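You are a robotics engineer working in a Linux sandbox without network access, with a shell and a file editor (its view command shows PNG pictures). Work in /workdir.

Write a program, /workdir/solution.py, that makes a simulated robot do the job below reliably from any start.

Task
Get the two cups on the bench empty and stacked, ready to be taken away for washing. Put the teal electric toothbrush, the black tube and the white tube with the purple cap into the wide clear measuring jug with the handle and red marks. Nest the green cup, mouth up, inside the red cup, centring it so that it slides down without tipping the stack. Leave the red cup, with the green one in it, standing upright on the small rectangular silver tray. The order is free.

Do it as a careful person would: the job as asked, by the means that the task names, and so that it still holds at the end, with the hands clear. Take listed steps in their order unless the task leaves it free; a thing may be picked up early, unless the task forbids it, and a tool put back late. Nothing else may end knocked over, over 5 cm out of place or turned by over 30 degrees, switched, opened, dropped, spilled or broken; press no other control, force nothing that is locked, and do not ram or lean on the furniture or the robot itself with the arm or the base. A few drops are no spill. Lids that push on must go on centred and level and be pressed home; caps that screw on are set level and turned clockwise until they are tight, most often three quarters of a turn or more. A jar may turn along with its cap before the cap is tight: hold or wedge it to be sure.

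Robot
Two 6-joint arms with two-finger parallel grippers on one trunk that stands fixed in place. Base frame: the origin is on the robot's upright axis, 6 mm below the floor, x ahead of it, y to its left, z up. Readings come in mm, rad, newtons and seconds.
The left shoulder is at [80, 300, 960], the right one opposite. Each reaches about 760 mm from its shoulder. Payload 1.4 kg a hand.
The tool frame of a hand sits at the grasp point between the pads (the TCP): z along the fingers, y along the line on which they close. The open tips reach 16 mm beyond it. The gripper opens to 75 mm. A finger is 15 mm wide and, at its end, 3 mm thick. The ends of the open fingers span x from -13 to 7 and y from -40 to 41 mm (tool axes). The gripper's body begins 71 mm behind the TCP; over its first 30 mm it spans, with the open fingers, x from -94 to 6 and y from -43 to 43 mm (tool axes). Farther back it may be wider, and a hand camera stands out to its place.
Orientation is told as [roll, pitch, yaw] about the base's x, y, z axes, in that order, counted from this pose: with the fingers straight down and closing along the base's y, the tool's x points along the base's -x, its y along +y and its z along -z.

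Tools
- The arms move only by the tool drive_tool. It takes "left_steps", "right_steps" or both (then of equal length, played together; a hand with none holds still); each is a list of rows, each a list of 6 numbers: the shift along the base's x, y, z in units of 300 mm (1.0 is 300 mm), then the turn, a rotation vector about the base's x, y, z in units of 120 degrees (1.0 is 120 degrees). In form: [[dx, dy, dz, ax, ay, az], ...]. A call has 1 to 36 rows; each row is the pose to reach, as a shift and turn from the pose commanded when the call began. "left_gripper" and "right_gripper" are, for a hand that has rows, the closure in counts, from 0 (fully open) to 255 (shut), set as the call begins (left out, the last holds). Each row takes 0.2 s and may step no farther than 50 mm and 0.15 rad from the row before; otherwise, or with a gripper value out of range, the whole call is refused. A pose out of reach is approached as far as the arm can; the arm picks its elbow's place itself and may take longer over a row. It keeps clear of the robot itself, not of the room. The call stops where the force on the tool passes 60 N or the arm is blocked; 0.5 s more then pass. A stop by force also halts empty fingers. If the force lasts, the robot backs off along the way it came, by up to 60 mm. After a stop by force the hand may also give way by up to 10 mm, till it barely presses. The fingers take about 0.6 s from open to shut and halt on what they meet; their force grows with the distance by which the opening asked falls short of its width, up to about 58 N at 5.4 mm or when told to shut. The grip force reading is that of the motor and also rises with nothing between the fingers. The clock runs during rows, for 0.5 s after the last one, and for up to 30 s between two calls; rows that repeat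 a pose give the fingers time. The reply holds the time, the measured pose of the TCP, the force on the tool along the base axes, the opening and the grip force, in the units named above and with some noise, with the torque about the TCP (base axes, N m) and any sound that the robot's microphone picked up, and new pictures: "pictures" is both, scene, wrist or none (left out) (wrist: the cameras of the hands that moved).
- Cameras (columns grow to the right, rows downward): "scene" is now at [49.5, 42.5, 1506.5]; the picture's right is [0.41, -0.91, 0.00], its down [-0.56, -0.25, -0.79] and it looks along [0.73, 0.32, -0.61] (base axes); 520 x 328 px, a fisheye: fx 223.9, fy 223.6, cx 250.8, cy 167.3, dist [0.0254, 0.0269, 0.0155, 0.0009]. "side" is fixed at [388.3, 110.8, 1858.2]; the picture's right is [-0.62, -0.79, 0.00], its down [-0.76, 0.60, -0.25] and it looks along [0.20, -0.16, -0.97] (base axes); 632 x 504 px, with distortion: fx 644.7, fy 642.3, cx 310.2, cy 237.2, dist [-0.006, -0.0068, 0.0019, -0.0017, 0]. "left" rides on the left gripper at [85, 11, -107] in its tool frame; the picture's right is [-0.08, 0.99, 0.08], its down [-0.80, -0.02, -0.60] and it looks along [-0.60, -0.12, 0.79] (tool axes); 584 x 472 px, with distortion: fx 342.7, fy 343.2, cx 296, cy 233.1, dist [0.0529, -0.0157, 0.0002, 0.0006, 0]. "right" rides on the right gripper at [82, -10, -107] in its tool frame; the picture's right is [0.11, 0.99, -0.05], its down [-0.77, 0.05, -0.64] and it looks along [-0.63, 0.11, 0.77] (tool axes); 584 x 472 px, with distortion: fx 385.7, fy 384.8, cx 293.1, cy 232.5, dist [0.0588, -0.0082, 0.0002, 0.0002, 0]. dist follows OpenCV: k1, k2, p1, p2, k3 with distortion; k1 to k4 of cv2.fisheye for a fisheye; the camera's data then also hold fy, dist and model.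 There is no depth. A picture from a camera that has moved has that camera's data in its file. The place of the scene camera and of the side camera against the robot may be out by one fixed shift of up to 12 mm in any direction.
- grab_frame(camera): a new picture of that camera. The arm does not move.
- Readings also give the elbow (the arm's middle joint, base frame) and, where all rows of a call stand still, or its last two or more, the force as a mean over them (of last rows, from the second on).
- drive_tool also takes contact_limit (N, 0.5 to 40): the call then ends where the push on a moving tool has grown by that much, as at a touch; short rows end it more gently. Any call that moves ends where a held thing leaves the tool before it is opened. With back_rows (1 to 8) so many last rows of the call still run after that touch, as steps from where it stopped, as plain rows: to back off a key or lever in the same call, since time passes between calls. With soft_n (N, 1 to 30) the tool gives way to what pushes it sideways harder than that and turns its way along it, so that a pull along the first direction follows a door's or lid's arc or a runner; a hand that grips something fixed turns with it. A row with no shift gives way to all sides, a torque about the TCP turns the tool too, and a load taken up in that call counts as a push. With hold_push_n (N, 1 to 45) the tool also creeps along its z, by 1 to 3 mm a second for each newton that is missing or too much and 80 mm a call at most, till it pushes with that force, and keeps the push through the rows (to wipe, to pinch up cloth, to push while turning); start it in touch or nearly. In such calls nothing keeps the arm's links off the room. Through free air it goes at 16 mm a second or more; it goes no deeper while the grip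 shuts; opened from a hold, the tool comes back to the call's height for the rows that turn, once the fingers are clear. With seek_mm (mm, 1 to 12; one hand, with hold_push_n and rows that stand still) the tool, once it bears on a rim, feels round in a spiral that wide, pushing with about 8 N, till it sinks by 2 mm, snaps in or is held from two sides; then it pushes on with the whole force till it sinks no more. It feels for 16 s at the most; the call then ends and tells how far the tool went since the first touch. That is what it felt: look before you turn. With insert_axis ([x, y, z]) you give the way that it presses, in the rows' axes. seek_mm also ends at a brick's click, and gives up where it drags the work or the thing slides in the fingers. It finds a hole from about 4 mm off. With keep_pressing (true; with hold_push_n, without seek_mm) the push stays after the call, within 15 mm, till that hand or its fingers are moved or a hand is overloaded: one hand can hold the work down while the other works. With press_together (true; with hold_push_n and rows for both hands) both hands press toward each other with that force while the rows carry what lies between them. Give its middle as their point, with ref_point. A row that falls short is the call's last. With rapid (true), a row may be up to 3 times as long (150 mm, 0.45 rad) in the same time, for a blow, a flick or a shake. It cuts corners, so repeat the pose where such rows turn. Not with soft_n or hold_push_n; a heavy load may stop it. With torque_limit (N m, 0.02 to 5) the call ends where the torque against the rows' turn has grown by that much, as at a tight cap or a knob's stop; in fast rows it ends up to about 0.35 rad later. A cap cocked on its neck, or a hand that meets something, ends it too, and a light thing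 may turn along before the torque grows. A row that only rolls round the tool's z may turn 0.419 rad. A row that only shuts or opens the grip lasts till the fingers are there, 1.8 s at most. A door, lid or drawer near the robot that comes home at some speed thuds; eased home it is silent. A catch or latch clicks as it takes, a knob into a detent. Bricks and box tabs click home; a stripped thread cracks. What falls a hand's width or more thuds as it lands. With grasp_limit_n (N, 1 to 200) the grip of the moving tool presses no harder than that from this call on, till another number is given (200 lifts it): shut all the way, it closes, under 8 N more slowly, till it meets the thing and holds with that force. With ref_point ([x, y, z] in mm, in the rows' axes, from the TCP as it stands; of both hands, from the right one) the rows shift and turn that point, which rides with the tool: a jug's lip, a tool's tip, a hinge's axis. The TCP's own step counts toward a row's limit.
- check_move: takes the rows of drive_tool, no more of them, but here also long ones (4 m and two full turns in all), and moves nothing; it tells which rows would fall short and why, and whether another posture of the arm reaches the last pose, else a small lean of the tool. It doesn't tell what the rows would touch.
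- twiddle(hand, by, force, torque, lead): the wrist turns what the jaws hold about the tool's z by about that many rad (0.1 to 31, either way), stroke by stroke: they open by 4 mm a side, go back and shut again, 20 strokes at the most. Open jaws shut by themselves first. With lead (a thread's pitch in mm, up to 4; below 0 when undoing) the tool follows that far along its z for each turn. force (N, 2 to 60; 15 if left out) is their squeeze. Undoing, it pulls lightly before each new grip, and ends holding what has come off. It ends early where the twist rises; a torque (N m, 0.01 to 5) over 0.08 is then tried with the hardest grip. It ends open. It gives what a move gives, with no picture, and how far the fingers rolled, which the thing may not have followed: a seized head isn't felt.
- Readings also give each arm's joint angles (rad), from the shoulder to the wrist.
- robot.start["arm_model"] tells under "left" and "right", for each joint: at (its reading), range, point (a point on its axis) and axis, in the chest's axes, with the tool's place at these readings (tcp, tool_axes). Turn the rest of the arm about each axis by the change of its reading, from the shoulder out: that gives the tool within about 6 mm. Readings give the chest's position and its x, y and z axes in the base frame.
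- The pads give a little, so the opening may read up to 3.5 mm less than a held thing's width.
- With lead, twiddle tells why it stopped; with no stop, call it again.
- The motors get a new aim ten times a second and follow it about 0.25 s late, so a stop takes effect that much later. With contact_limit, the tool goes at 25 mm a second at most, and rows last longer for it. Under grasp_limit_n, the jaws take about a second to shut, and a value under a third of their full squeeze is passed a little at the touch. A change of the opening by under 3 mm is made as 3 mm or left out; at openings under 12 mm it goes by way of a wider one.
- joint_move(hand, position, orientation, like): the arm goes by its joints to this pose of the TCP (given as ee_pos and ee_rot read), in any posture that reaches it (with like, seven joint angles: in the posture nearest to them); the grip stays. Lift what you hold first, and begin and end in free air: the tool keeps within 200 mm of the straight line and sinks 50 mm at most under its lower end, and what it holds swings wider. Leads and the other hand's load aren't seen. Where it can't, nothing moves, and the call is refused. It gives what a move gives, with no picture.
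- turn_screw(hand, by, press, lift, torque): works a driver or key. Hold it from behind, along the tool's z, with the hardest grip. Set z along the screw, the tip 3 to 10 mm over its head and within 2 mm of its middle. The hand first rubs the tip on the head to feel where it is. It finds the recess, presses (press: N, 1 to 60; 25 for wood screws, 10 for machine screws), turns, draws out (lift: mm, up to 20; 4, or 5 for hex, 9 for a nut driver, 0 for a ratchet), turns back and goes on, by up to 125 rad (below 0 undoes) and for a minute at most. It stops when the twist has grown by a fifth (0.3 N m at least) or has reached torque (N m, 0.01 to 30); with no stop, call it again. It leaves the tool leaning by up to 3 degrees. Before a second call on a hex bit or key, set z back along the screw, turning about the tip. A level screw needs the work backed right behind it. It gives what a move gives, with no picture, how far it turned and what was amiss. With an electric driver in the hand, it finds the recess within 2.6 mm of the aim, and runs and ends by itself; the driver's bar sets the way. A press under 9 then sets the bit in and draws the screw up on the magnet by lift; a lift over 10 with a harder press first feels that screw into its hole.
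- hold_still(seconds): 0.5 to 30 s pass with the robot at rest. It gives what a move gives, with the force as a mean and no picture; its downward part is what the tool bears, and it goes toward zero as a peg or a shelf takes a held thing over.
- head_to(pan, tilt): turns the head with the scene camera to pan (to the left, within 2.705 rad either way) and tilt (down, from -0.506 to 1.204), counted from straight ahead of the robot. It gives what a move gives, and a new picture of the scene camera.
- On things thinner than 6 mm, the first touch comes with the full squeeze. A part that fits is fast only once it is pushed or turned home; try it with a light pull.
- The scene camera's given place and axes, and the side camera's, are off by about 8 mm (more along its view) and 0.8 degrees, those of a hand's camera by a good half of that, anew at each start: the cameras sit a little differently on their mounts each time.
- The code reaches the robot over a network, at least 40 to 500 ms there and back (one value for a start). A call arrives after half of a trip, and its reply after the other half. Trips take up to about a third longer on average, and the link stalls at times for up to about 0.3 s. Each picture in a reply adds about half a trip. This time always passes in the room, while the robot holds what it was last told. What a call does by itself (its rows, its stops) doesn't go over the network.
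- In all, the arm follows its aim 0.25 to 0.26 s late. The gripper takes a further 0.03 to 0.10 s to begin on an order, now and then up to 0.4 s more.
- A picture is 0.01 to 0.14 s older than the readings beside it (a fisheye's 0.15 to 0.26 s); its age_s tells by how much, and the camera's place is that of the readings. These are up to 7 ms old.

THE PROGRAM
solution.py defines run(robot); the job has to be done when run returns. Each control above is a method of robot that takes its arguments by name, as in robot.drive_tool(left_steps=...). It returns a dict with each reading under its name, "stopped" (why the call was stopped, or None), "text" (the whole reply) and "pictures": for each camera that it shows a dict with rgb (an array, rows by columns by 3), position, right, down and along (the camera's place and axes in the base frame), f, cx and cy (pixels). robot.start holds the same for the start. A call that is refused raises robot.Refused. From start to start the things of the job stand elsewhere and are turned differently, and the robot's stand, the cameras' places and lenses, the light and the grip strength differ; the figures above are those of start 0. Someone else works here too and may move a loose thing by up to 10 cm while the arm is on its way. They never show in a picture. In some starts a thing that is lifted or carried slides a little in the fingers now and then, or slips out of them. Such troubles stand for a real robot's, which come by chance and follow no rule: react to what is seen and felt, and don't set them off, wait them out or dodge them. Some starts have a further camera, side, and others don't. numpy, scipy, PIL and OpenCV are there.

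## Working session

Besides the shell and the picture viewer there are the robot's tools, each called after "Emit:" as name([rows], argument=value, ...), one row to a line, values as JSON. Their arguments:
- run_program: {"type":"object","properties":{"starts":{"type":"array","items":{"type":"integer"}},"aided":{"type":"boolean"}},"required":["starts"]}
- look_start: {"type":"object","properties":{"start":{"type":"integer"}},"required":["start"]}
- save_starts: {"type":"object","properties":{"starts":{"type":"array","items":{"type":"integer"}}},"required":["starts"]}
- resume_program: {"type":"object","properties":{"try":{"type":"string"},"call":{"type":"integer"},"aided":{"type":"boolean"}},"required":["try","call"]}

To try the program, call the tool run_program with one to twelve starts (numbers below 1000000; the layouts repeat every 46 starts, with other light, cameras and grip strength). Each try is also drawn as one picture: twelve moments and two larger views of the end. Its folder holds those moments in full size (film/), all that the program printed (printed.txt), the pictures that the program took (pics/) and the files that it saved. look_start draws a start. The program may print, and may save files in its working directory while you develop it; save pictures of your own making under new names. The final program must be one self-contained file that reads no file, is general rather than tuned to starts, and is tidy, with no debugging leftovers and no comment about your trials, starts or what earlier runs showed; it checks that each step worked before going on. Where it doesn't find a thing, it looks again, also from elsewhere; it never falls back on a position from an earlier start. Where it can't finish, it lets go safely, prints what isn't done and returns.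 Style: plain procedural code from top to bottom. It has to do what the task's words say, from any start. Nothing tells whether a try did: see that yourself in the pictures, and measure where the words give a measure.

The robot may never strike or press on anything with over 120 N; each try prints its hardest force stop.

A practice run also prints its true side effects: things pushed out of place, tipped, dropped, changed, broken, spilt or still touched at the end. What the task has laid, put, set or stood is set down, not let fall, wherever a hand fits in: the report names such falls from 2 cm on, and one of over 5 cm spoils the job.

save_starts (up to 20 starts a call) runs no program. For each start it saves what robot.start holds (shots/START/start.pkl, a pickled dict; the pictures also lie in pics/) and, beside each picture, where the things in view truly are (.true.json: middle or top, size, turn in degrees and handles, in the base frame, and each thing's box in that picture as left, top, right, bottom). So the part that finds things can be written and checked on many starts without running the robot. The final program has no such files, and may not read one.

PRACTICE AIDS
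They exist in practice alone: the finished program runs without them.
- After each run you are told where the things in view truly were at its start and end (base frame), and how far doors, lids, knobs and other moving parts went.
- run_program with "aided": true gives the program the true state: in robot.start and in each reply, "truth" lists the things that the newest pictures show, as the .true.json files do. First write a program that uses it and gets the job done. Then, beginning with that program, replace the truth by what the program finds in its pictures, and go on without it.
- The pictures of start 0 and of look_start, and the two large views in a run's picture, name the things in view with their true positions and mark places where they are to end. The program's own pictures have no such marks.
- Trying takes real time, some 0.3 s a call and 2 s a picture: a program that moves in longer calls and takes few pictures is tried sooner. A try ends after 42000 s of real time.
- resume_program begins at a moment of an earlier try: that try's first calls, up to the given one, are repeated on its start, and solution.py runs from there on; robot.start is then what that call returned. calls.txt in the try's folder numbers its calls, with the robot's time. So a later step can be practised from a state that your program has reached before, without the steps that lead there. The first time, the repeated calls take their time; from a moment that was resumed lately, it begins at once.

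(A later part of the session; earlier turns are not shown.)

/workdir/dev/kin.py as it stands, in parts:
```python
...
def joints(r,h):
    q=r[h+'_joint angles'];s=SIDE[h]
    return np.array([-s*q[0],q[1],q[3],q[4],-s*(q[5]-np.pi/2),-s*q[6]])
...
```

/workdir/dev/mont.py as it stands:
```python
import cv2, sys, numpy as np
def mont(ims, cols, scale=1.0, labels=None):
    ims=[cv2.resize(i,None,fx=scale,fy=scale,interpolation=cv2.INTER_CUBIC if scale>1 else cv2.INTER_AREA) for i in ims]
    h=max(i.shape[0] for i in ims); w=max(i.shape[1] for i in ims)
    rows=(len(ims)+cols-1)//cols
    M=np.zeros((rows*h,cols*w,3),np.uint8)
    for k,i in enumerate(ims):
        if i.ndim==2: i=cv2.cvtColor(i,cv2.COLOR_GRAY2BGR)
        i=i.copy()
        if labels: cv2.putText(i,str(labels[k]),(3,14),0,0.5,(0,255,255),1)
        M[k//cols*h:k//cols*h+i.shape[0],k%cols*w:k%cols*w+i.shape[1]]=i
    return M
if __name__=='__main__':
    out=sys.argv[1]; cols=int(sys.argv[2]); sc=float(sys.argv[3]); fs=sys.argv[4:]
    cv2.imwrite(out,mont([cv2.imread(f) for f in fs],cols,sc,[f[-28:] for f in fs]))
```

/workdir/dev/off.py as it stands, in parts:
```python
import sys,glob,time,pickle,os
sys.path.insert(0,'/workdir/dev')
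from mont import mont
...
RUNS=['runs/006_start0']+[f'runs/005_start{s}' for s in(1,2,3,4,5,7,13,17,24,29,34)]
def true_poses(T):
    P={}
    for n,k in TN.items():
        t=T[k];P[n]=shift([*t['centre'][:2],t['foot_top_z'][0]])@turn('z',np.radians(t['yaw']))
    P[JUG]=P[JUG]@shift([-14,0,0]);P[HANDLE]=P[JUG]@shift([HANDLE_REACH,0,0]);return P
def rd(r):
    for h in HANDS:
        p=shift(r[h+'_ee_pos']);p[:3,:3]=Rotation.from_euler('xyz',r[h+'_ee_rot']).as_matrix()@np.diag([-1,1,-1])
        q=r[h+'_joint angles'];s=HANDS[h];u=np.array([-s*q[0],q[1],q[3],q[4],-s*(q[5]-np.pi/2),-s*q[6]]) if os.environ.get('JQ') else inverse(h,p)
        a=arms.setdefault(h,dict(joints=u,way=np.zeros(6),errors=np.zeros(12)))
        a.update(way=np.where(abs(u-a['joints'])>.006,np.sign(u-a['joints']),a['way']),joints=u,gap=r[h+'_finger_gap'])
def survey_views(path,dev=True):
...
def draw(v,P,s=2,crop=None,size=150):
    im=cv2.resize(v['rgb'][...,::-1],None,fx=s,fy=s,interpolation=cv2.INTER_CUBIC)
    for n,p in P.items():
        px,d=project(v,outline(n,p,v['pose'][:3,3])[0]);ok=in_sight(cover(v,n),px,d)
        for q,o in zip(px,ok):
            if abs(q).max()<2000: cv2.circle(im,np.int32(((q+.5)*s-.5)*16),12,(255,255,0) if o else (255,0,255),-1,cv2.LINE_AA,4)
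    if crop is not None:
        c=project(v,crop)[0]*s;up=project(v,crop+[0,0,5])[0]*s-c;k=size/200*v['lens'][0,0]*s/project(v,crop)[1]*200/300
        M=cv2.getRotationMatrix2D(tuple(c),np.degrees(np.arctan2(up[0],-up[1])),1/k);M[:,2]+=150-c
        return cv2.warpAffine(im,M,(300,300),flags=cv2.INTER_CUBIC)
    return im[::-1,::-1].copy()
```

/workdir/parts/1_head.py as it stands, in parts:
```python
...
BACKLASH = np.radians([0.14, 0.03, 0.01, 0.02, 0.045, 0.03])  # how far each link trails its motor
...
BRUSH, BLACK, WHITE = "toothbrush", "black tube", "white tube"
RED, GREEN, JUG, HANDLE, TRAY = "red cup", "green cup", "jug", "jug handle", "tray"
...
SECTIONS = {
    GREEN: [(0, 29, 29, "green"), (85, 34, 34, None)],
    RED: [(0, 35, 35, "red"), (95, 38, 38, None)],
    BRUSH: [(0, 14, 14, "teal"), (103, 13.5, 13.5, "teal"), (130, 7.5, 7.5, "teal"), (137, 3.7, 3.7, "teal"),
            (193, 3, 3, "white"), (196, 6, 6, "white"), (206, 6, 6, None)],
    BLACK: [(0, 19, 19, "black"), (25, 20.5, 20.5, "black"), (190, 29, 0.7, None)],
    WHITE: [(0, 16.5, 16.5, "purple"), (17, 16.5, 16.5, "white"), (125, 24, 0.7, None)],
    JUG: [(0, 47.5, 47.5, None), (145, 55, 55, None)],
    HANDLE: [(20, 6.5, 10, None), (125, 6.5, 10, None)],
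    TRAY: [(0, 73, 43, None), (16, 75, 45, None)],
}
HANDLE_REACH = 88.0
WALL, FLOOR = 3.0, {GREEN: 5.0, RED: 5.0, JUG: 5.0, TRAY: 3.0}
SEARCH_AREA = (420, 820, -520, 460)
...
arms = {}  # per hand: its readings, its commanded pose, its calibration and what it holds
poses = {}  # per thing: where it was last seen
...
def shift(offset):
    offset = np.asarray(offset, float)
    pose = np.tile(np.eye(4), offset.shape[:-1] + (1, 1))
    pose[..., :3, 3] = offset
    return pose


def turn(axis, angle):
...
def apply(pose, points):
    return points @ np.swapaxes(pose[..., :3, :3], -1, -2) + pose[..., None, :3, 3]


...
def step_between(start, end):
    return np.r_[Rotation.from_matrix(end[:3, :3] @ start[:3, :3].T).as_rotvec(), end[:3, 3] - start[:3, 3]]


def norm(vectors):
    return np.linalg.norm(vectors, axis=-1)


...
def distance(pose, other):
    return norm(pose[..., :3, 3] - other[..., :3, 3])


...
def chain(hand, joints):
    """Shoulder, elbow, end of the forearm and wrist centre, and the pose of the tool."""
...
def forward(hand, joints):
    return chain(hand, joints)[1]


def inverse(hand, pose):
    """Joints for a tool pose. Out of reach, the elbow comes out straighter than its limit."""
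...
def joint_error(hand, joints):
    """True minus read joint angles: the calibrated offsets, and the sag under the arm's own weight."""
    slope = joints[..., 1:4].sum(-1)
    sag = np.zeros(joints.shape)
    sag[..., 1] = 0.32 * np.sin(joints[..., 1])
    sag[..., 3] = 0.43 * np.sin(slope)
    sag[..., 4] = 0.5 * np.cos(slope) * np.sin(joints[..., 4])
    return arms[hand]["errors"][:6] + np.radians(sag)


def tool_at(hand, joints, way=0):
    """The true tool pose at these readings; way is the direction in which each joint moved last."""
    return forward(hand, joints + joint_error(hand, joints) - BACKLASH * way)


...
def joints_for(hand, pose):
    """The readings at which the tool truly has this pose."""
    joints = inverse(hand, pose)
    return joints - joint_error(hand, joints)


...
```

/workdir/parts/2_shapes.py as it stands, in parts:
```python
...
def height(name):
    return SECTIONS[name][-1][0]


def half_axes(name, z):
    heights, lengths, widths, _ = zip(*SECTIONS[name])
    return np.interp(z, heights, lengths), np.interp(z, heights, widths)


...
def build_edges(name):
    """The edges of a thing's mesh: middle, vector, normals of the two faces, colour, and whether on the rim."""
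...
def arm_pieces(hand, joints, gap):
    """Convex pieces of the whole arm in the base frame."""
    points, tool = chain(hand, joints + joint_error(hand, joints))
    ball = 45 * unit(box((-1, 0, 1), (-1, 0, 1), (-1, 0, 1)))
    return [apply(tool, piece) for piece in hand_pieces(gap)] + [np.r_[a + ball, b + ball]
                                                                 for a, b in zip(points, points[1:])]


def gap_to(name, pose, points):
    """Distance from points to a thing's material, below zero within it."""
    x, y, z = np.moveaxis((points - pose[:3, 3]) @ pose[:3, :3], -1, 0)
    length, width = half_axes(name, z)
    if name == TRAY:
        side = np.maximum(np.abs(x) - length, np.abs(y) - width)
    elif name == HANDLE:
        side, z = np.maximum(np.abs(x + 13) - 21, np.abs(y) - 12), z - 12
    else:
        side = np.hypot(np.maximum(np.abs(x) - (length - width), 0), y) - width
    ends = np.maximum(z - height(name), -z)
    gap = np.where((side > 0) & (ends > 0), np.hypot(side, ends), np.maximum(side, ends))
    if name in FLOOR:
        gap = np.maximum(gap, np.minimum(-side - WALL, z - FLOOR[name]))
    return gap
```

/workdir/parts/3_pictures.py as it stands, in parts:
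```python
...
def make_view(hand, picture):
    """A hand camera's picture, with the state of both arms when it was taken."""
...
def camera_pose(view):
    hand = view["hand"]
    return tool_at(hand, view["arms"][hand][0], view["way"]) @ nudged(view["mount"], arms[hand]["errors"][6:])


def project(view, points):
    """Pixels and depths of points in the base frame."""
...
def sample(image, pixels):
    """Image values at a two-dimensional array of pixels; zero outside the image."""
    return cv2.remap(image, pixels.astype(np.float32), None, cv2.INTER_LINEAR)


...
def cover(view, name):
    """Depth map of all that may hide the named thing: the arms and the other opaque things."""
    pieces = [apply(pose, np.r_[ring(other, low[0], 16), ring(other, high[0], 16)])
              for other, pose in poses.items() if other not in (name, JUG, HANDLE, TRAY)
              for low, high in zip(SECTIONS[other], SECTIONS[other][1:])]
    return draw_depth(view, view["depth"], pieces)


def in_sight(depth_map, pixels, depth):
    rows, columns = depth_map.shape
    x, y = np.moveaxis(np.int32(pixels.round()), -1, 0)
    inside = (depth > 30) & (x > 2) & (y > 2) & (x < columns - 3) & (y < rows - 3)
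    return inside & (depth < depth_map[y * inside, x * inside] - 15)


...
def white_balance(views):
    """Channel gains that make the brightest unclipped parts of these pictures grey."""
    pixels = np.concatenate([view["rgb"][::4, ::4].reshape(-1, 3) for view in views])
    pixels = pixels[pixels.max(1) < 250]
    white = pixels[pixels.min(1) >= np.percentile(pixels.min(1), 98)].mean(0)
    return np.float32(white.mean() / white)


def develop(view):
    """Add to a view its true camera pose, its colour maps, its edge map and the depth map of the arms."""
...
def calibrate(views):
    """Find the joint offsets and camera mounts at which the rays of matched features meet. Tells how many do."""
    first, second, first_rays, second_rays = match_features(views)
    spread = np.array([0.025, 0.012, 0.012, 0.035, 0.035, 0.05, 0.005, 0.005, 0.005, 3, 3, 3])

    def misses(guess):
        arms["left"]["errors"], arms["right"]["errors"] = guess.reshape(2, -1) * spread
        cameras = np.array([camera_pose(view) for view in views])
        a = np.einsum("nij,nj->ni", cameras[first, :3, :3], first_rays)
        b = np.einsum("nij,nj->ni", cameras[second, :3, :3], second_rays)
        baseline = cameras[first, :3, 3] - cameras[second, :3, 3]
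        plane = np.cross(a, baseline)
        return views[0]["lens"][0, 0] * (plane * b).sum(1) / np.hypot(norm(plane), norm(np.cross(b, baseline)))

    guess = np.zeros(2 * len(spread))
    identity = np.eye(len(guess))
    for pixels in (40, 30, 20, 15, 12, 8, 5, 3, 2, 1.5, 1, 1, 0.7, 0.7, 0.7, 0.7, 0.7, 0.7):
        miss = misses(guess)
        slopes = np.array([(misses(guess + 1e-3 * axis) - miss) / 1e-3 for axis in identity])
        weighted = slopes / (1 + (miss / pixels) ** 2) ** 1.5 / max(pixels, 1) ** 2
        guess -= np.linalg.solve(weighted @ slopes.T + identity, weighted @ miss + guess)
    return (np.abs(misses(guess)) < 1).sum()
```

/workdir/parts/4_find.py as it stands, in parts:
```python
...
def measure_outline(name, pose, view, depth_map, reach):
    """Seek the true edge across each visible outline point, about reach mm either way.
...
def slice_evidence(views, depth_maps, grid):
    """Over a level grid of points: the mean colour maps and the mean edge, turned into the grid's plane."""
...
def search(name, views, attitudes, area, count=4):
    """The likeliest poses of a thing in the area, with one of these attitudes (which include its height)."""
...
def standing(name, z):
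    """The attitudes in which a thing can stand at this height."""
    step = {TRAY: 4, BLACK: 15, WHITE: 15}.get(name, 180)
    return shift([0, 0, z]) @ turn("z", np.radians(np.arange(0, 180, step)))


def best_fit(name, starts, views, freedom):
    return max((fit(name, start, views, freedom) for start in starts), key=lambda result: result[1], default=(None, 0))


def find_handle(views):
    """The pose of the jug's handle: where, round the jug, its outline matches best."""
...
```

```bash
cd /workdir && python3 - <<'E'
import re
def sub(f,a,b):
    s=open(f).read();assert a in s,a;open(f,'w').write(s.replace(a,b))
sub('parts/1_head.py','''    sag[..., 1] = 0.32 * np.sin(joints[..., 1])
    sag[..., 3] = 0.43 * np.sin(slope)
''','''    sag[..., 1] = 0.45 + 0.17 * np.sin(joints[..., 1])
    sag[..., 2] = 0.9 - 0.23 * joints[..., 2]
    sag[..., 3] = 0.43 * np.sin(slope) - 0.25 * joints[..., 3]
''')
sub('parts/1_head.py','''    return forward(hand, joints + joint_error(hand, joints) - BACKLASH * way)''','''    return shift(arms[hand]["errors"][12:]) @ forward(hand, joints + joint_error(hand, joints) - BACKLASH * way)''')
sub('parts/1_head.py','''    joints = inverse(hand, pose)
    return joints -''','''    joints = inverse(hand, shift(-arms[hand]["errors"][12:]) @ pose)
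    return joints -''')
sub('parts/2_shapes.py','''    points, tool = chain(hand, joints + joint_error(hand, joints))
''','''    points, tool = chain(hand, joints)[0], tool_at(hand, joints)
''')
sub('parts/3_pictures.py','[0.025, 0.012, 0.012, 0.035, 0.035, 0.05, 0.005, 0.005, 0.005, 3, 3, 3]','[0.011, 0.009, 0.011, 0.04, 0.03, 0.04, 0.005, 0.005, 0.005, 3, 3, 3.5, 10, 4, 6]')
sub('parts/3_pictures.py','arms[hand]["errors"][6:])','arms[hand]["errors"][6:12])')
sub('parts/3_pictures.py','weighted = slopes / (1 + (miss / pixels) ** 2) ** 1.5 / max(pixels, 1) ** 2','weighted = slopes / (1 + (miss / pixels) ** 2) ** 1.5 / pixels ** 2')
sub('parts/3_pictures.py','"""Find the joint offsets and camera mounts at which the rays of matched features meet. Tells how many do."""','"""Find the errors of joints, camera mounts and shoulders at which matched rays meet. Tells how many do."""')
sub('dev/off.py','np.zeros(12)','np.zeros(15)')
E
cat > dev/sub.py <<'E'
def sub(f,a,b):
    f='/workdir/'+f;s=open(f).read();assert s.count(a)==1,(s.count(a),a);open(f,'w').write(s.replace(a,b))
E
rm runs/*/cal2.pkl
cat > /tmp/g0.py <<'E'
exec(open('dev/off.py').read())
for path in RUNS:
    V,P=survey_views(path)
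    z=P[GREEN][2,3];E=[]
    for n in (GREEN,RED,BLACK,BRUSH,WHITE,JUG,TRAY):
        zz=z+{BLACK:5,BRUSH:5}.get(n,0)
        poses[n],s=best_fit(n,search(n,V,standing(n,zz),SEARCH_AREA),V,[.01,.01,20,20,20,5] if n not in(BLACK,BRUSH) else [1,1,20,20,20,5])
        if n==RED: z=poses[n][2,3]
        E.append((n,step_between(P[n],poses[n])[3:],s))
    g=E[1][1];print(g,*[f'{n[:3]} {e-g} {s:.2f}' for n,e,s in E],end=' ')
    H=find_handle(V);print(distance(H,shift(g)@P[HANDLE]).round())
    pickle.dump((dict(poses),g),open(path+'/found.pkl','wb'))
E
time python3 /tmp/g0.py
```

```text
[-2.8 -3.  -7.8] gre [ 3.5 -0.   1.1] 0.40 red [0. 0. 0.] 0.53 bla [ 2.7 -0.9 -1.9] 0.62 too [ 0.3 -0.5  6.7] 0.56 whi [1.4 2.1 3.3] 0.51 jug [ 0.7  3.2 -0.5] 0.42 tra [ 0.6  0.  -3.2] 0.61 12.0
[ 6.   7.7 -9.6] gre [ 2.4 -1.3  1. ] 0.35 red [0. 0. 0.] 0.50 bla [ 0.8 -0.9 -1.5] 0.56 too [ 1.  -1.3  4.4] 0.57 whi [ 1.3 -1.2  2.2] 0.56 jug [4.  3.3 0.6] 0.47 tra [ 0.9 -2.2 -1.1] 0.62 17.0
[ -6.2  -7.  -12.6] gre [3.3 1.7 2.8] 0.36 red [0. 0. 0.] 0.53 bla [ 3.2 -0.2 -1.4] 0.53 too [-0.4  1.1  8.8] 0.58 whi [-0.7  0.4  4.2] 0.49 jug [-1.1  4.8  4.5] 0.45 tra [ 2.8  1.9 -4.4] 0.60 24.0
[ 5.   2.5 -9.6] gre [0.5 0.3 0.4] 0.32 red [0. 0. 0.] 0.43 bla [ 0.   1.3 -1.2] 0.57 too [-2.2 -0.3  5.7] 0.54 whi [-1.1 -0.7  4.3] 0.58 jug [-1.6  1.7  3.1] 0.46 tra [-4.3  1.4 -2.9] 0.60 20.0
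[  0.1   3.9 -11. ] gre [ 1.8 -1.4  1.6] 0.36 red [0. 0. 0.] 0.50 bla [ 1.2  0.5 -1. ] 0.60 too [-0.3 -1.4  6.2] 0.53 whi [ 0.4 -0.1  4.2] 0.54 jug [ 0.3 -1.6  1.3] 0.44 tra [-1.3  0.1 -3.1] 0.60 14.0
[-8.   1.1 -6. ] gre [ 0.1 -0.1  1.6] 0.33 red [0. 0. 0.] 0.50 bla [-0.2  0.6  0.4] 0.60 too [-1.3  0.1  5.4] 0.55 whi [-1.2  0.   3.4] 0.49 jug [-2.2  1.6  1.5] 0.48 tra [-1.4 -0.1 -0.9] 0.58 75.0
[-10.7  -0.   -1.7] gre [2.5 1.  0.5] 0.33 red [0. 0. 0.] 0.55 bla [ 1.  -0.2 -1.5] 0.61 too [0.5 0.6 5.1] 0.57 whi [1.4 1.9 2.3] 0.57 jug [0.6 2.7 1.3] 0.46 tra [-0.  -0.1 -2.1] 0.63 68.0
[  5.6  -1.1 -17. ] gre [ 1.  -0.1  3.5] 0.34 red [0. 0. 0.] 0.45 bla [ 0.6 -0.6 -0.5] 0.65 too [-0.5 -0.2  6.8] 0.55 whi [-0.8  1.   6.9] 0.58 jug [0.4 1.7 4. ] 0.44 tra [-0.4  1.9  0.7] 0.56 111.0
[-12.1   0.  -11.1] gre [ 2.5 -0.4  2.3] 0.37 red [0. 0. 0.] 0.56 bla [ 0.   0.5 -1.4] 0.60 too [ 0.1 -0.6  5.7] 0.55 whi [1.3 0.8 4.6] 0.56 jug [0.8 2.6 0.8] 0.46 tra [ 1.8  1.4 -5.1] 0.65 26.0
[-5.  -0.6 -9.1] gre [1.  0.3 2.4] 0.37 red [0. 0. 0.] 0.58 bla [ 0.6 -1.1 -0.8] 0.63 too [-0.6 -0.4  6.8] 0.57 whi [0.6 0.2 3.5] 0.47 jug [-3.5  3.4  4.2] 0.48 tra [ 1.5  0.8 -1.9] 0.57 29.0
[-12.3  -1.2  -4.1] gre [ 3.  -0.6  1. ] 0.29 red [0. 0. 0.] 0.56 bla [ 2.   1.6 -2.3] 0.63 too [ 0.9 -0.8  5.7] 0.57 whi [0.6 0.2 4.7] 0.70 jug [-0.7  4.8  0.3] 0.46 tra [ 3.7  3.4 -2.5] 0.56 115.0
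[  1.3  -4.4 -10.5] gre [1.  3.  3.2] 0.35 red [0. 0. 0.] 0.53 bla [ 0.4 -1.4 -1.9] 0.63 too [-0.9  1.6  6.7] 0.55 whi [-0.7  0.8  1.7] 0.50 jug [-6.1  4.9  5. ] 0.47 tra [ 3.7 -1.5 -5. ] 0.56 24.0
real	3m22.377s
user	4m6.165s
sys	0m5.396s
```

```bash
cd /workdir && cat >> dev/off.py <<'E'
def dense_views(st):
    path=f'runs/004_start{st}';L=pickle.load(open(path+'/log.pkl','rb'));arms.clear();poses.clear();V=[]
    for t,r in L[2:]:
        if 'left_ee_pos' in r: rd(r)
        V+=[make_view(h,c) for h,c in r.get('pictures',{}).items() if h in HANDS]
    f=path+'/cal2.pkl'
    if not os.path.exists(f): calibrate(V[::3]);pickle.dump({h:arms[h]['errors'] for h in HANDS},open(f,'wb'))
    for h,e in pickle.load(open(f,'rb')).items(): arms[h]['errors']=e;arms[h]['gains']=white_balance([v for v in V if v['hand']==h])
    return [develop(v) for v in V],true_poses({t['name']:t for _,r in L for t in r.get('truth',[])})
E
cat > /tmp/o.py <<'E'
exec(open('dev/off.py').read())
V,P=dense_views(int(sys.argv[1]));poses.update(P)
g=np.zeros(3)
for i in range(3): g=np.mean([fit(n,shift(g)@P[n],V,[.01,.01,.01,20,20,20],10)[0][:3,3]-P[n][:3,3] for n in(RED,GREEN,BLACK)],0)
print(g);poses.update({n:shift(g)@p for n,p in P.items()})
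ims=[]
for n in (GREEN,BRUSH,WHITE,BLACK,JUG,TRAY):
    p,s=fit(n,poses[n],V,[.01,.01,5,20,20,20]);print(n,step_between(poses[n],p)[3:],s)
    c=poses[n][:3,3]+[0,0,height(n)*(.7 if n in(BRUSH,BLACK) else .5)]
    sc=[]
    for v in V:
        m=measure_outline(n,poses[n],v,cover(v,n),0);sc.append(m[4]**2/norm(v['pose'][:3,3]-c) if m else 0)
    for h in HANDS:
        k=np.argmax([s*(v['hand']==h) for s,v in zip(sc,V)])
        ims.append(cv2.resize(draw(V[k],{n:poses[n]}|({HANDLE:poses[HANDLE]} if n==JUG else {}),3,c,{JUG:240,TRAY:190,GREEN:120}.get(n,150)),(440,440),interpolation=cv2.INTER_CUBIC))
cv2.imwrite('/tmp/a.png',mont(ims,4))
E
sed -i 's/M\[:,2\]+=150-c/M[:,2]+=150-c;M*=1.5/; s/(300,300),flags/(450,450),flags/' dev/off.py; time python3 /tmp/o.py 0
```

```text
[-0.5 -0.3 -7.2]
green cup [0.5 0.7 1.4] 0.42109298619004204
toothbrush [1.2 0.5 5.6] 0.5676712015708412
white tube [-2.1  1.2  3.8] 0.5950546631155409
black tube [ 0.6 -0.2 -1.1] 0.6449290163153845
jug [-2.4  0.5  1.4] 0.42197492380966317
tray [-1.3 -2.5 -3.8] 0.562333397500202
real	0m9.250s
user	0m11.758s
sys	0m0.452s
```

View /tmp/a.png

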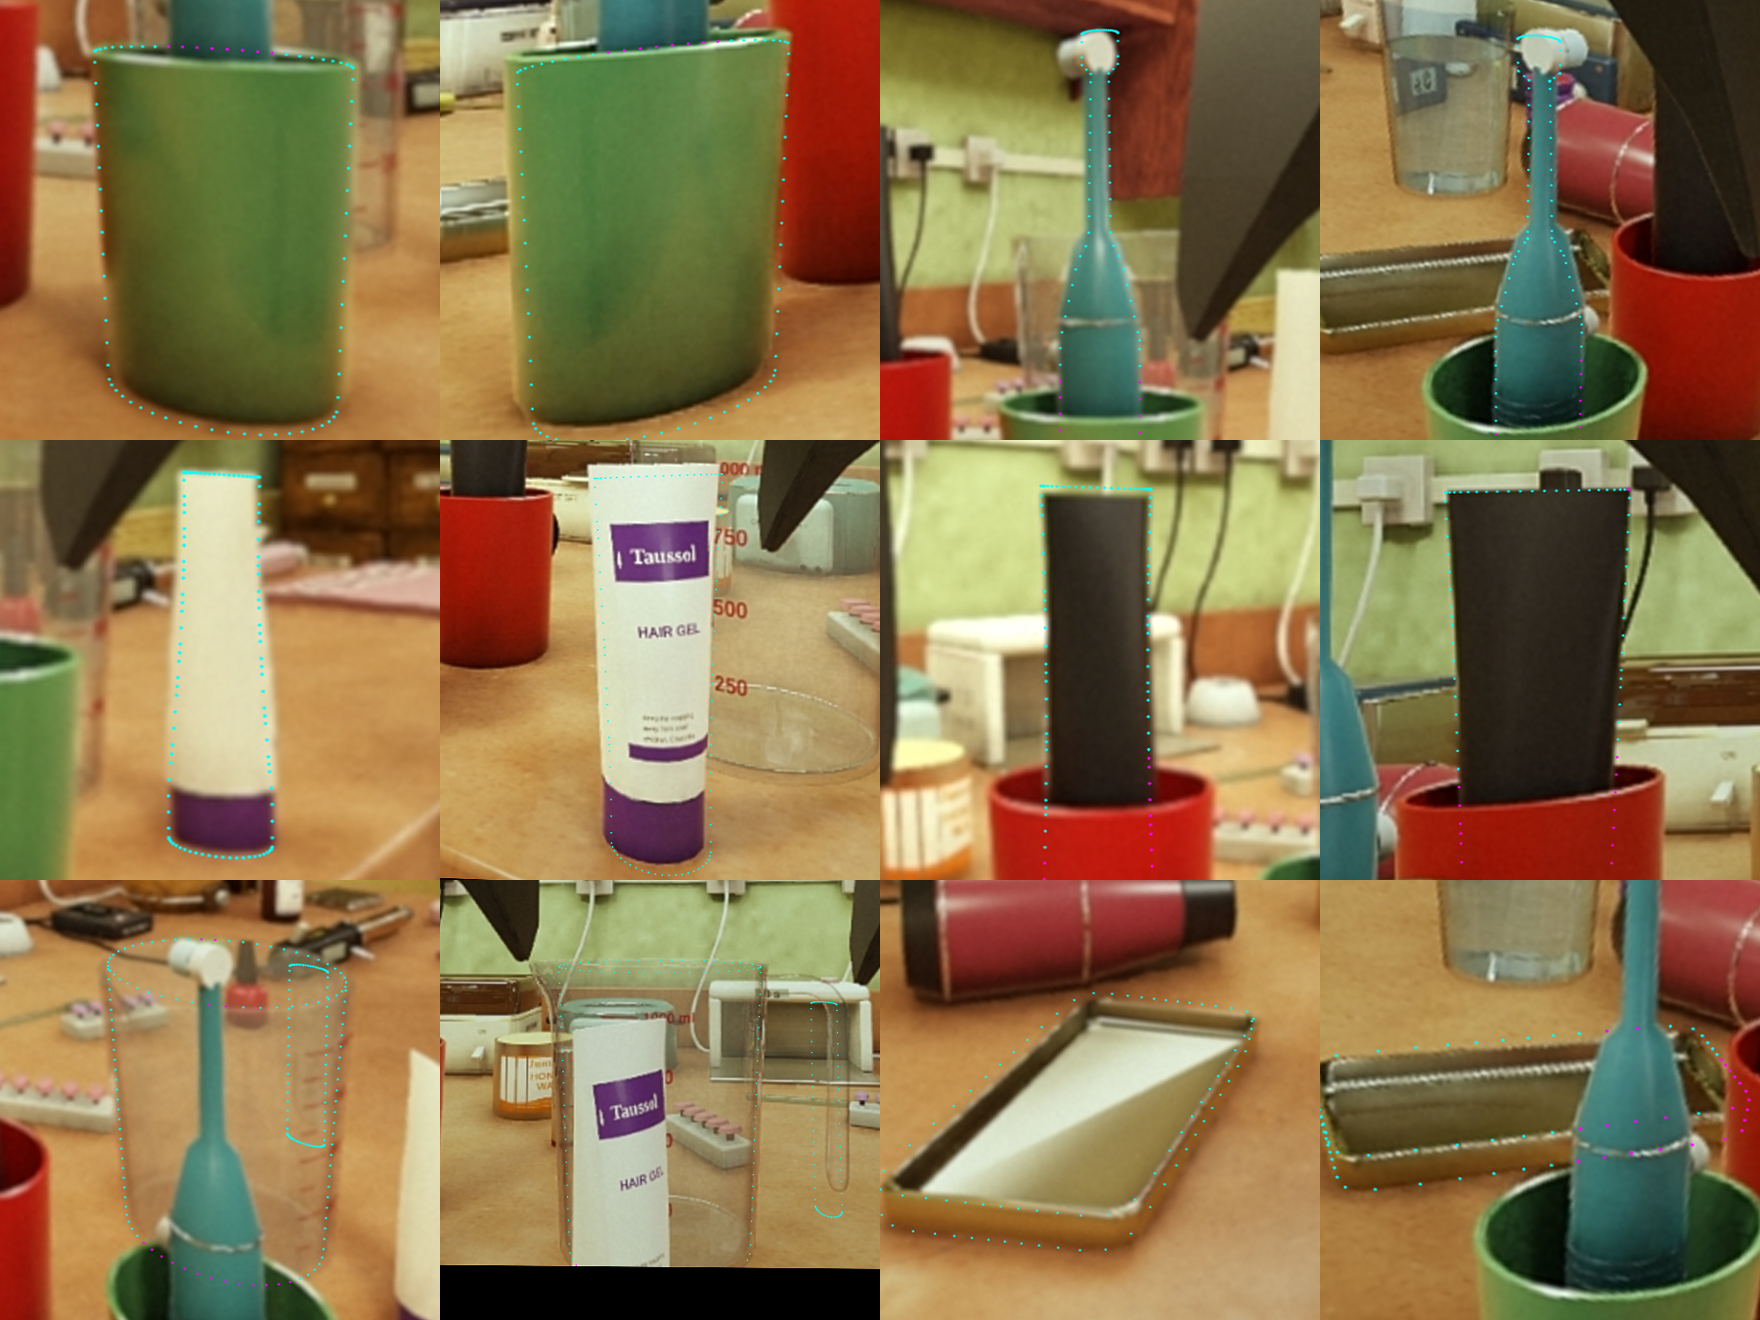

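```bash
cd /workdir && cat > /tmp/shape.py <<'E'
exec(open('dev/off.py').read())
S={n:[] for n in (GREEN,RED,BRUSH,WHITE,BLACK,JUG,TRAY)}
for st in range(4):
    V,P=dense_views(st);poses.update(P);g=np.zeros(3)
    for i in range(3): g=np.mean([fit(n,shift(g)@P[n],V[::2],[.01,.01,.01,20,20,20],10)[0][:3,3]-P[n][:3,3] for n in(RED,GREEN,BLACK)],0)
    poses.update({n:shift(g)@p for n,p in P.items()})
    for n in S:
        p,s=fit(n,poses[n],V,[.01,.01,5,20,20,20]);print(n[:3],P[n][0,3].round(),step_between(poses[n],p)[3:],round(s,2),end=' ')
        for v in V:
            if distance(v['pose'],p)>450: continue
            q,s=fit(n,p,[v],[.1,.1,1,2,2,2],2);m=measure_outline(n,q,v,cover(v,n),2)
            if m and m[4]>200:
                loc=apply(np.linalg.inv(q),m[0]);S[n].append(np.c_[loc[:,2],m[1][:,2],m[2],np.minimum(m[3],1),((m[0]-q[:3,3])[:,:2]*m[1][:,:2]).sum(1)/norm(loc[:,:2])])
    print();del V
for n in S:
    A=np.concatenate(S[n]);o=[]
    for lo in range(0,height(n),10):
        k=(A[:,0]>lo)&(A[:,0]<min(lo+10,height(n)))
        if A[k,3].sum()>5:o.append(f'{lo+5}:{np.average(A[k,2],weights=A[k,3]):.1f}')
    for z in(0,height(n)):
        k=abs(A[:,0]-z)<.01
        if k.sum()>10: w=np.sqrt(A[k,3]);o.append(f'end{z} (dz,dr) {np.linalg.lstsq(A[k][:,[1,4]]*w[:,None],A[k,2]*w,rcond=None)[0]}')
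    print(n,*o)
E
python3 - <<'E'
import sys;sys.path.insert(0,'dev');from sub import sub
sub('parts/1_head.py','''    GREEN: [(0, 29, 29, "green"), (85, 34, 34, None)],
    RED: [(0, 35, 35, "red"), (95, 38, 38, None)],
    BRUSH: [(0, 14, 14, "teal"), (103, 13.5, 13.5, "teal"), (130, 7.5, 7.5, "teal"), (137, 3.7, 3.7, "teal"),
            (193, 3, 3, "white"), (196, 6, 6, "white"), (206, 6, 6, None)],''','''    GREEN: [(0, 27, 27, "green"), (4, 29, 29, "green"), (85, 34, 34, None)],
    RED: [(0, 33, 33, "red"), (4, 35, 35, "red"), (95, 38, 38, None)],
    BRUSH: [(0, 14.5, 14.5, "teal"), (105, 14.5, 14.5, "teal"), (133, 7.5, 7.5, "teal"), (139, 3.7, 3.7, "teal"),
            (193, 3, 3, "white"), (198, 6, 6, "white"), (207, 5, 5, None)],''')
sub('parts/1_head.py','TRAY: [(0, 73, 43, None), (16, 75, 45, None)]','TRAY: [(0, 73, 43, None), (12, 74, 44, None)]')
E
time python3 /tmp/shape.py
```

```text
gre 530.0 [0.3 0.7 0.2] 0.43 red 645.0 [-2.1 -0.4 -1.8] 0.71 too 530.0 [1.3 0.6 1.4] 0.61 whi 536.0 [-2.1  1.3  2.6] 0.6 bla 645.0 [ 0.5 -0.  -2.2] 0.65 jug 640.0 [-2.5  0.8  0.3] 0.43 tra 666.0 [-6.4 -1.7  0.9] 0.55 
gre 533.0 [ 6.9  9.6 -6. ] 0.4 red 661.0 [ 3.8  8.1 -6.2] 0.65 too 533.0 [ 7.9  8.2 -6.1] 0.6 whi 567.0 [ 9.8  7.7 -6.2] 0.47 bla 661.0 [  8.6   6.8 -10.9] 0.62 jug 551.0 [ 7.6  6.3 -2.2] 0.45 tra 545.0 [-2.9  8.5  0.8] 0.72 
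gre 502.0 [-1.8 -2.   3.6] 0.41 red 645.0 [-5.1 -2.5 -0. ] 0.7 too 502.0 [ 0.3 -1.2  4.8] 0.55 whi 569.0 [-4.9 -2.1  4. ] 0.6 bla 645.0 [-0.  -1.8 -0.5] 0.53 jug 594.0 [-6.1  1.8  4.5] 0.44 tra 612.0 [-2.8 -2.4 -0.3] 0.62 
gre 519.0 [-1.8 -0.  -0.1] 0.42 red 631.0 [-2.1 -0.9 -2. ] 0.57 too 519.0 [ 0.1 -0.9 -0.4] 0.57 whi 508.0 [-1.  -0.8  2.3] 0.56 bla 631.0 [ 1.  -0.8 -3. ] 0.61 jug 621.0 [-2.2  1.4  1.3] 0.44 tra 627.0 [-8.5 -0.6  2.3] 0.6 
green cup 15:-0.8 25:-0.5 35:-0.4 45:-0.3 55:0.1 65:0.3 75:0.4 85:0.2 end0 (dz,dr) [1.3 1.4] end85 (dz,dr) [ 0.1 -0.2]
red cup 5:0.5 15:0.6 25:0.8 35:0.8 45:0.8 55:0.7 65:0.7 75:0.5 85:0.5 95:-0.1 end0 (dz,dr) [1.  1.4] end95 (dz,dr) [-0.5  0.2]
toothbrush 75:1.2 85:0.4 95:-0.3 105:-0.6 115:-0.0 125:0.2 135:0.2 145:-0.1 155:-0.1 165:0.0 175:0.0 185:0.0 195:0.2 205:-0.2 end207 (dz,dr) [-0.3 -2. ]
white tube 5:-0.2 15:0.3 25:0.4 35:0.5 45:0.8 55:0.7 65:0.7 75:0.6 85:0.4 95:0.1 105:0.0 115:-0.1 125:-0.2 end0 (dz,dr) [0.2 0. ] end125 (dz,dr) [0.1 0.5]
black tube 95:-0.6 105:-0.4 115:-0.4 125:-0.5 135:-0.5 145:-0.5 155:-0.4 165:-0.3 175:-0.3 185:-0.1 end0 (dz,dr) [-3.1 -6.4] end190 (dz,dr) [-0.1 -3.6]
jug 5:-0.2 15:0.1 25:0.0 35:0.1 45:0.1 55:0.1 65:0.2 75:-0.0 85:-0.0 95:0.1 105:0.2 115:0.4 125:0.1 135:0.2 145:0.4 end0 (dz,dr) [0.2 0.1] end145 (dz,dr) [0.1 0.6]
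tray 5:0.6 15:0.1 end0 (dz,dr) [-0.4  0.3] end12 (dz,dr) [ 0.3 -0.3]
real	0m26.689s
user	0m34.509s
sys	0m0.466s
```

```bash
cd /workdir && python3 - <<'E'
import sys;sys.path.insert(0,'dev');from sub import sub
sub('parts/1_head.py','''    GREEN: [(0, 27, 27, "green"), (4, 29, 29, "green"), (85, 34, 34, None)],
    RED: [(0, 33, 33, "red"), (4, 35, 35, "red"), (95, 38, 38, None)],''','''    GREEN: [(0, 28, 28, "green"), (2, 29, 29, "green"), (85, 34.3, 34.3, None)],
    RED: [(0, 34.5, 34.5, "red"), (2, 35.6, 35.6, "red"), (95, 38.4, 38.4, None)],''')
sub('parts/1_head.py','(105, 14.5, 14.5, "teal")','(105, 14.2, 14.2, "teal")')
sub('parts/1_head.py','(25, 20.5, 20.5, "black"), (190, 29, 0.7, None)','(25, 20, 20, "black"), (190, 28.6, 0.7, None)')
sub('parts/1_head.py','(17, 16.5, 16.5, "white"), (125, 24, 0.7, None)','(17, 17.2, 17.2, "white"), (125, 24, 0.7, None)')
E
cat > /tmp/shape2.py <<'E'
exec(open('dev/off.py').read())
ims=[]
for path in RUNS[:6]:
    V,P=survey_views(path);F,g=pickle.load(open(path+'/found.pkl','rb'));poses.update(F)
    def sc(x):
        SECTIONS[TRAY]=[(0,x[0],x[1],None),(x[2],x[3],x[4],None)];EDGES[TRAY]=build_edges(TRAY)
        return fit(TRAY,shift(g)@P[TRAY],V,[.01,.01,5,20,20,5],4)
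    x=np.array([73,43,12,74,44.]);p,b=sc(x)
    for st in(2,1):
        for i in range(5):
            for d in(st,-st):
                while True:
                    y=x.copy();y[i]+=d;q,s=sc(y)
                    if s>b:x,b,p=y,s,q
                    else:break
    print(x,round(b,2),step_between(shift(g)@P[TRAY],p)[3:])
    # vertical slice through the handle plane
    J=shift(F[JUG][:3,3]);J[:3,:3]=P[JUG][:3,:3]
    grid=apply(J,np.stack(np.meshgrid(np.arange(-80,120,.5),[0],np.arange(160,-15,-.5),indexing='ij'),-1)[:,0])
    e=slice_evidence(V,[cover(v,JUG) for v in V],grid)[...,-2:]
    ims.append(cv2.cvtColor(np.uint8(np.clip(norm(e).T*600,0,255)),cv2.COLOR_GRAY2BGR))
    for x in range(0,400,40): cv2.line(ims[-1],(x,0),(x,6),(0,0,255));cv2.line(ims[-1],(394,x),(399,x),(0,0,255))
cv2.imwrite('/tmp/a.png',mont(ims,3))
E
time python3 /tmp/shape2.py
```

```text
[79. 43. 13. 73. 44.] 0.64 [ 2.2 -0.9 -0.6]
[74. 43. 12. 72. 44.] 0.65 [-1.3  0.2  4.1]
[79. 45. 13. 72. 41.] 0.66 [ 2.5 -0.6  0.8]
[77. 50. 11. 74. 44.] 0.65 [-0.6  0.8  0.7]
[79. 41. 11. 74. 43.] 0.63 [0.6 0.3 1.5]
[80. 41. 13. 73. 44.] 0.64 [0.6 0.1 2. ]
real	0m17.700s
user	0m17.430s
sys	0m0.441s
```

View /tmp/a.png

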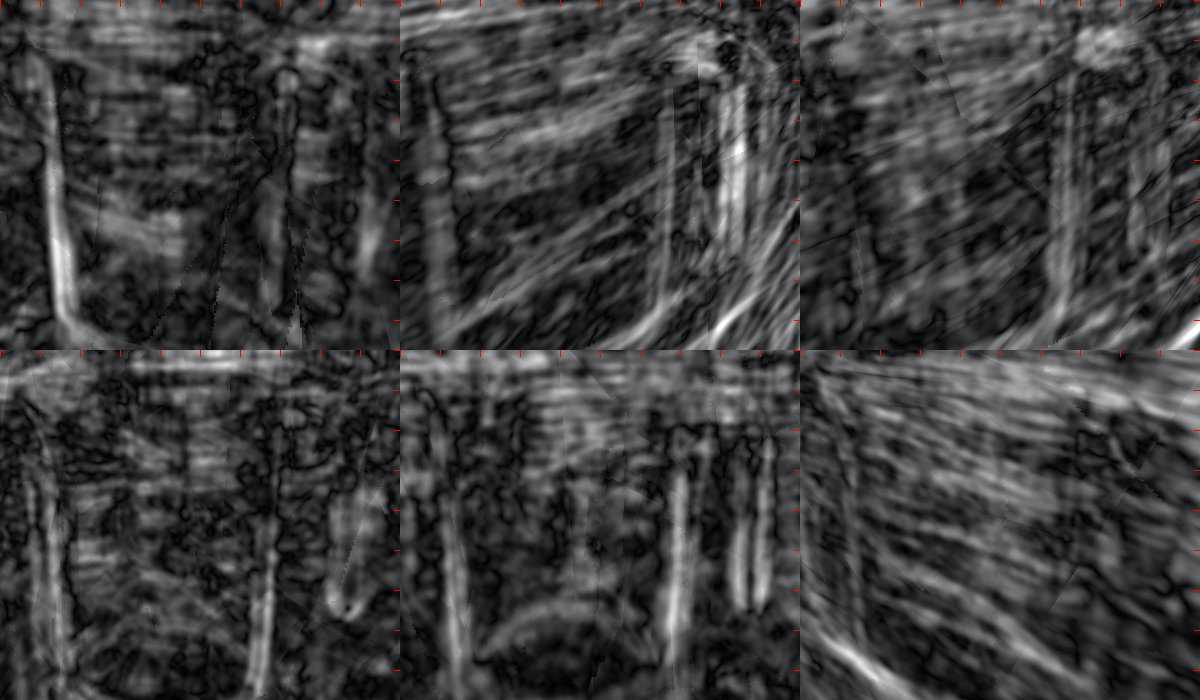

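```bash
cd /workdir && sed -i 's/TRAY: \[(0, 73, 43, None), (12, 74, 44, None)\]/TRAY: [(0, 75, 43.5, None), (12.5, 73, 44, None)]/' parts/1_head.py && cat > /tmp/shape3.py <<'E'
exec(open('dev/off.py').read())
T={}
for path in RUNS:
    V,P=survey_views(path);F,g=pickle.load(open(path+'/found.pkl','rb'));poses.update(F)
    J=shift(F[JUG][:3,3]);J[:3,:3]=P[JUG][:3,:3];D=[cover(v,HANDLE) for v in V]
    def score(pose):
        found = [measure_outline(HANDLE, pose, view, d, 0) for view, d in zip(V,D)]
        return sum(one[5] for one in found if one) / (200 + sum(one[4] for one in found if one))
    for a,b in((4,4),(5,5),(6,6),(4,7),(5,9)):
        SECTIONS[HANDLE]=[(30,a,b,None),(118,a,b,None)];EDGES[HANDLE]=build_edges(HANDLE)
        for r in(91,93,95,97):
          for lean in(0,.025,.05):
            T.setdefault((a,b,r,lean),[]).append(max(score(J@turn('z',np.radians(y))@shift([r-75*lean,0,0])@turn('y',lean)) for y in(-2,-1,0,1,2)))
for k in sorted(T,key=lambda k:-np.mean(T[k]))[:8]:print(k,np.round(np.array(T[k])*100),np.mean(T[k]))
E
time python3 /tmp/shape3.py
```

```text
(5, 9, 95, 0.05) [24. 34. 24. 30. 36. 20. 27. 21. 25. 17. 29. 21.] 0.2572176812729764
(5, 9, 95, 0.025) [24. 35. 25. 30. 36. 20. 27. 22. 25. 17. 27. 20.] 0.25665580717357217
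(5, 9, 95, 0) [23. 34. 25. 30. 34. 21. 26. 21. 25. 17. 27. 20.] 0.2519459759056634
(5, 9, 93, 0.025) [21. 31. 25. 28. 30. 20. 23. 18. 28. 18. 33. 19.] 0.24461624998621576
(5, 9, 93, 0.05) [20. 32. 25. 28. 29. 20. 22. 17. 28. 17. 34. 19.] 0.24301940349268025
(5, 9, 93, 0) [21. 31. 25. 28. 31. 20. 23. 18. 28. 17. 31. 19.] 0.24188323915718793
(6, 6, 95, 0.025) [23. 30. 21. 29. 34. 19. 25. 19. 24. 15. 27. 18.] 0.2380850115444861
(6, 6, 95, 0.05) [23. 30. 21. 29. 35. 19. 25. 19. 24. 15. 28. 18.] 0.2378053452555046
real	0m26.917s
user	0m26.252s
sys	0m0.441s
```

```bash
cd /workdir && sed -i 's/HANDLE: \[(20, 6.5, 10, None), (125, 6.5, 10, None)\]/HANDLE: [(30, 5, 9, None), (120, 5, 9, None)]/; s/HANDLE_REACH = 88.0/HANDLE_REACH = 94.5/' parts/1_head.py && cat > /tmp/shape4.py <<'E'
exec(open('dev/off.py').read())
ims=[]
for path in RUNS:
    V,P=survey_views(path);F,g=pickle.load(open(path+'/found.pkl','rb'));poses.update(F)
    J=shift(F[JUG][:3,3]);J[:3,:3]=P[JUG][:3,:3];D=[cover(v,HANDLE) for v in V]
    def score(pose):
        found = [measure_outline(HANDLE, pose, view, d, 0) for view, d in zip(V,D)]
        return sum(one[5] for one in found if one) / (200 + sum(one[4] for one in found if one))
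    Y=np.arange(-180,180,1.5);S=np.array([score(J@turn('z',np.radians(y))@shift([HANDLE_REACH,0,0])) for y in Y])
    from scipy.ndimage import gaussian_filter1d as G
    S2=S-G(S,4,mode='wrap')
    # unwrap redness on the wall
    a,z=np.meshgrid(np.radians(np.arange(-180,180,.75)),np.arange(145,0,-1.));r=half_axes(JUG,z)[0]
    grid=apply(J,np.stack([r*np.cos(a),r*np.sin(a),z],-1));tot=0;cnt=1
    for v,d in zip(V,D):
        px,dp=project(v,grid);ok=in_sight(d,px,dp);im=np.float32(v['rgb']);red=(im[...,0]-im[...,1])/(im[...,0]+im[...,1]+20)
        th=np.minimum(cv2.morphologyEx(cv2.GaussianBlur(red,(0,0),.6),cv2.MORPH_TOPHAT,np.ones((5,5))),.04);tot=tot+sample(th,px)*ok;cnt=cnt+ok
    ims.append(cv2.cvtColor(np.uint8(np.clip(tot/cnt*8000,0,255)),cv2.COLOR_GRAY2BGR))
    print(path,[(round(s[abs(Y)<6].max(),3),round(s[abs(Y)>15].max(),3),Y[s.argmax()]) for s in(S,S2)])
cv2.imwrite('/tmp/a.png',mont(ims,3))
E
time python3 /tmp/shape4.py | sed 's/np.float64//g'
```

```text
runs/006_start0 [((0.221), (0.172), (0.0)), ((0.05), (0.041), (0.0))]
runs/005_start1 [((0.327), (0.217), (1.5)), ((0.086), (0.042), (1.5))]
runs/005_start2 [((0.249), (0.182), (1.5)), ((0.067), (0.041), (1.5))]
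runs/005_start3 [((0.291), (0.189), (1.5)), ((0.073), (0.046), (0.0))]
runs/005_start4 [((0.336), (0.215), (0.0)), ((0.061), (0.038), (1.5))]
runs/005_start5 [((0.198), (0.177), (-1.5)), ((0.036), (0.038), (156.0))]
runs/005_start7 [((0.252), (0.161), (0.0)), ((0.056), (0.042), (0.0))]
runs/005_start13 [((0.208), (0.195), (1.5)), ((0.039), (0.03), (1.5))]
runs/005_start17 [((0.251), (0.172), (0.0)), ((0.06), (0.037), (-1.5))]
runs/005_start24 [((0.184), (0.18), (15.0)), ((0.043), (0.04), (15.0))]
runs/005_start29 [((0.288), (0.217), (1.5)), ((0.044), (0.038), (1.5))]
runs/005_start34 [((0.188), (0.158), (-1.5)), ((0.03), (0.041), (133.5))]
real	0m23.486s
user	0m23.160s
sys	0m0.340s
```

View /tmp/a.png

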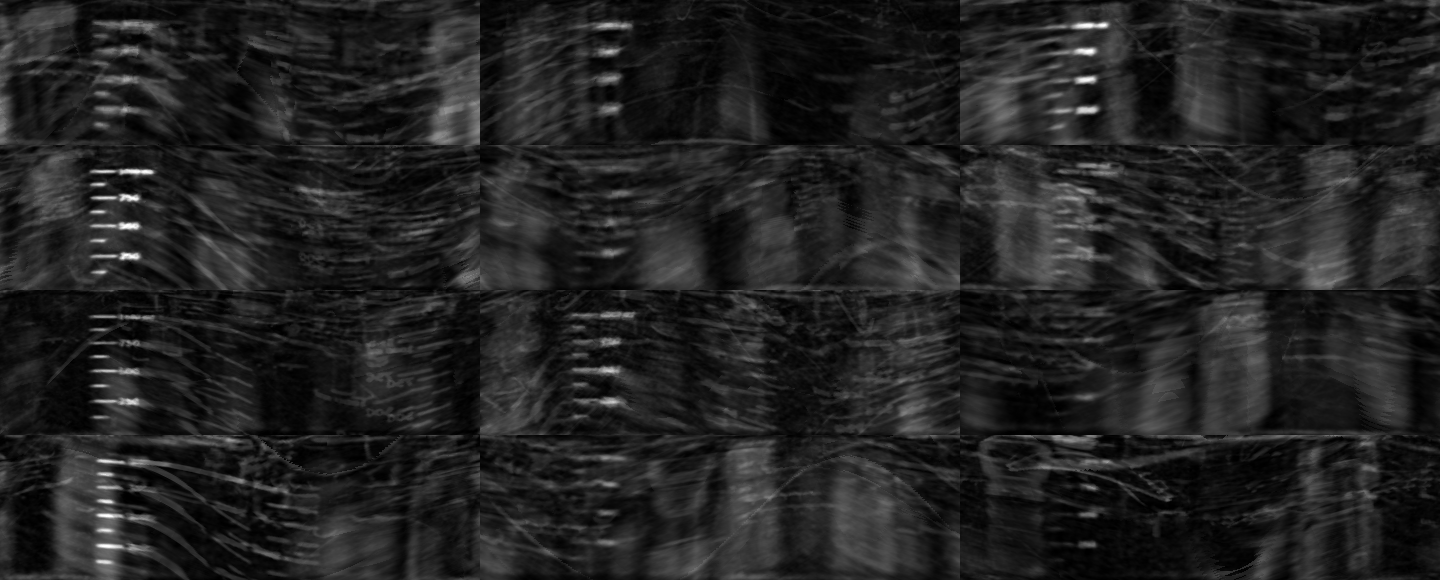

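```bash
cd /workdir && df -h . | tail -1; ls runs/005_start1 runs/005_start1/pics | head -30; head -5 runs/005_start1/calls.txt | cut -c1-200; python3 - <<'E'
import pickle,cv2,glob
L=pickle.load(open('runs/005_start1/log.pkl','rb'));a=L[5][1]['pictures']['left']['rgb']
for f in sorted(glob.glob('runs/005_start1/pics/*left*g'))[:3]: print(f,abs(cv2.imread(f)[...,::-1].astype(int)-a).max())
E
python3 - <<'E'
import sys;sys.path.insert(0,'/workdir/dev');from sub import sub
sub('parts/2_shapes.py','np.maximum(np.abs(x + 13) - 21, np.abs(y) - 12), z - 12','np.maximum(np.abs(x + 18) - 24, np.abs(y) - 12), z - 15')
E
cat dev/tab.py | head -20
```

```text
/dev/vda        252G  2.3G   79G   3% /
runs/005_start1:
cal.pkl
cal2.pkl
calls.txt
film
film.png
found.pkl
log.pkl
pics
printed.txt
solution.py

runs/005_start1/pics:
000_left.json
000_left.png
000_right.json
000_right.png
000_scene.json
000_scene.png
000_side.json
000_side.png
003_scene.json
003_scene.png
004_side.json
004_side.png
005_left.json
005_left.png
006_left.json
006_left.png
008_left.json
1 2.2 s drive_tool
2 4.5 s drive_tool
3 5.8 s head_to
4 6.0 s grab_frame
5 10.1 s drive_tool
runs/005_start1/pics/000_left.png 253
runs/005_start1/pics/005_left.png 0
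runs/005_start1/pics/006_left.png 255
import pickle, json, glob, numpy as np
names=['electric toothbrush','face wash tube','hair gel tube','rinse mug','red cup','measuring jug','jewellery tray','water beaker']
def truth(s):
    T={}
    for f in glob.glob(f'shots/{s}/pics/*.true.json'):
        for t in json.load(open(f))['things']: T[t['name']]=t
    return T
if __name__=='__main__':
  for s in range(36):
    T=truth(s); d=pickle.load(open(f'shots/{s}/start.pkl','rb'))
    print(s, 'side' in d['pictures'], ' '.join(f"{n.split()[0][:4]}({T[n]['centre'][0]:.0f},{T[n]['centre'][1]:.0f},{T[n]['yaw']:.0f})" if n in T else n+' none' for n in names[2:]), T['red cup']['foot_top_z'][0])
  for n in names:
    A=np.array([truth(s)[n]['size'] for s in range(36) if n in truth(s)]); print(n,A.min(0),A.max(0), max(truth(s)[n]['tilt'] for s in range(36) if n in truth(s)))
```

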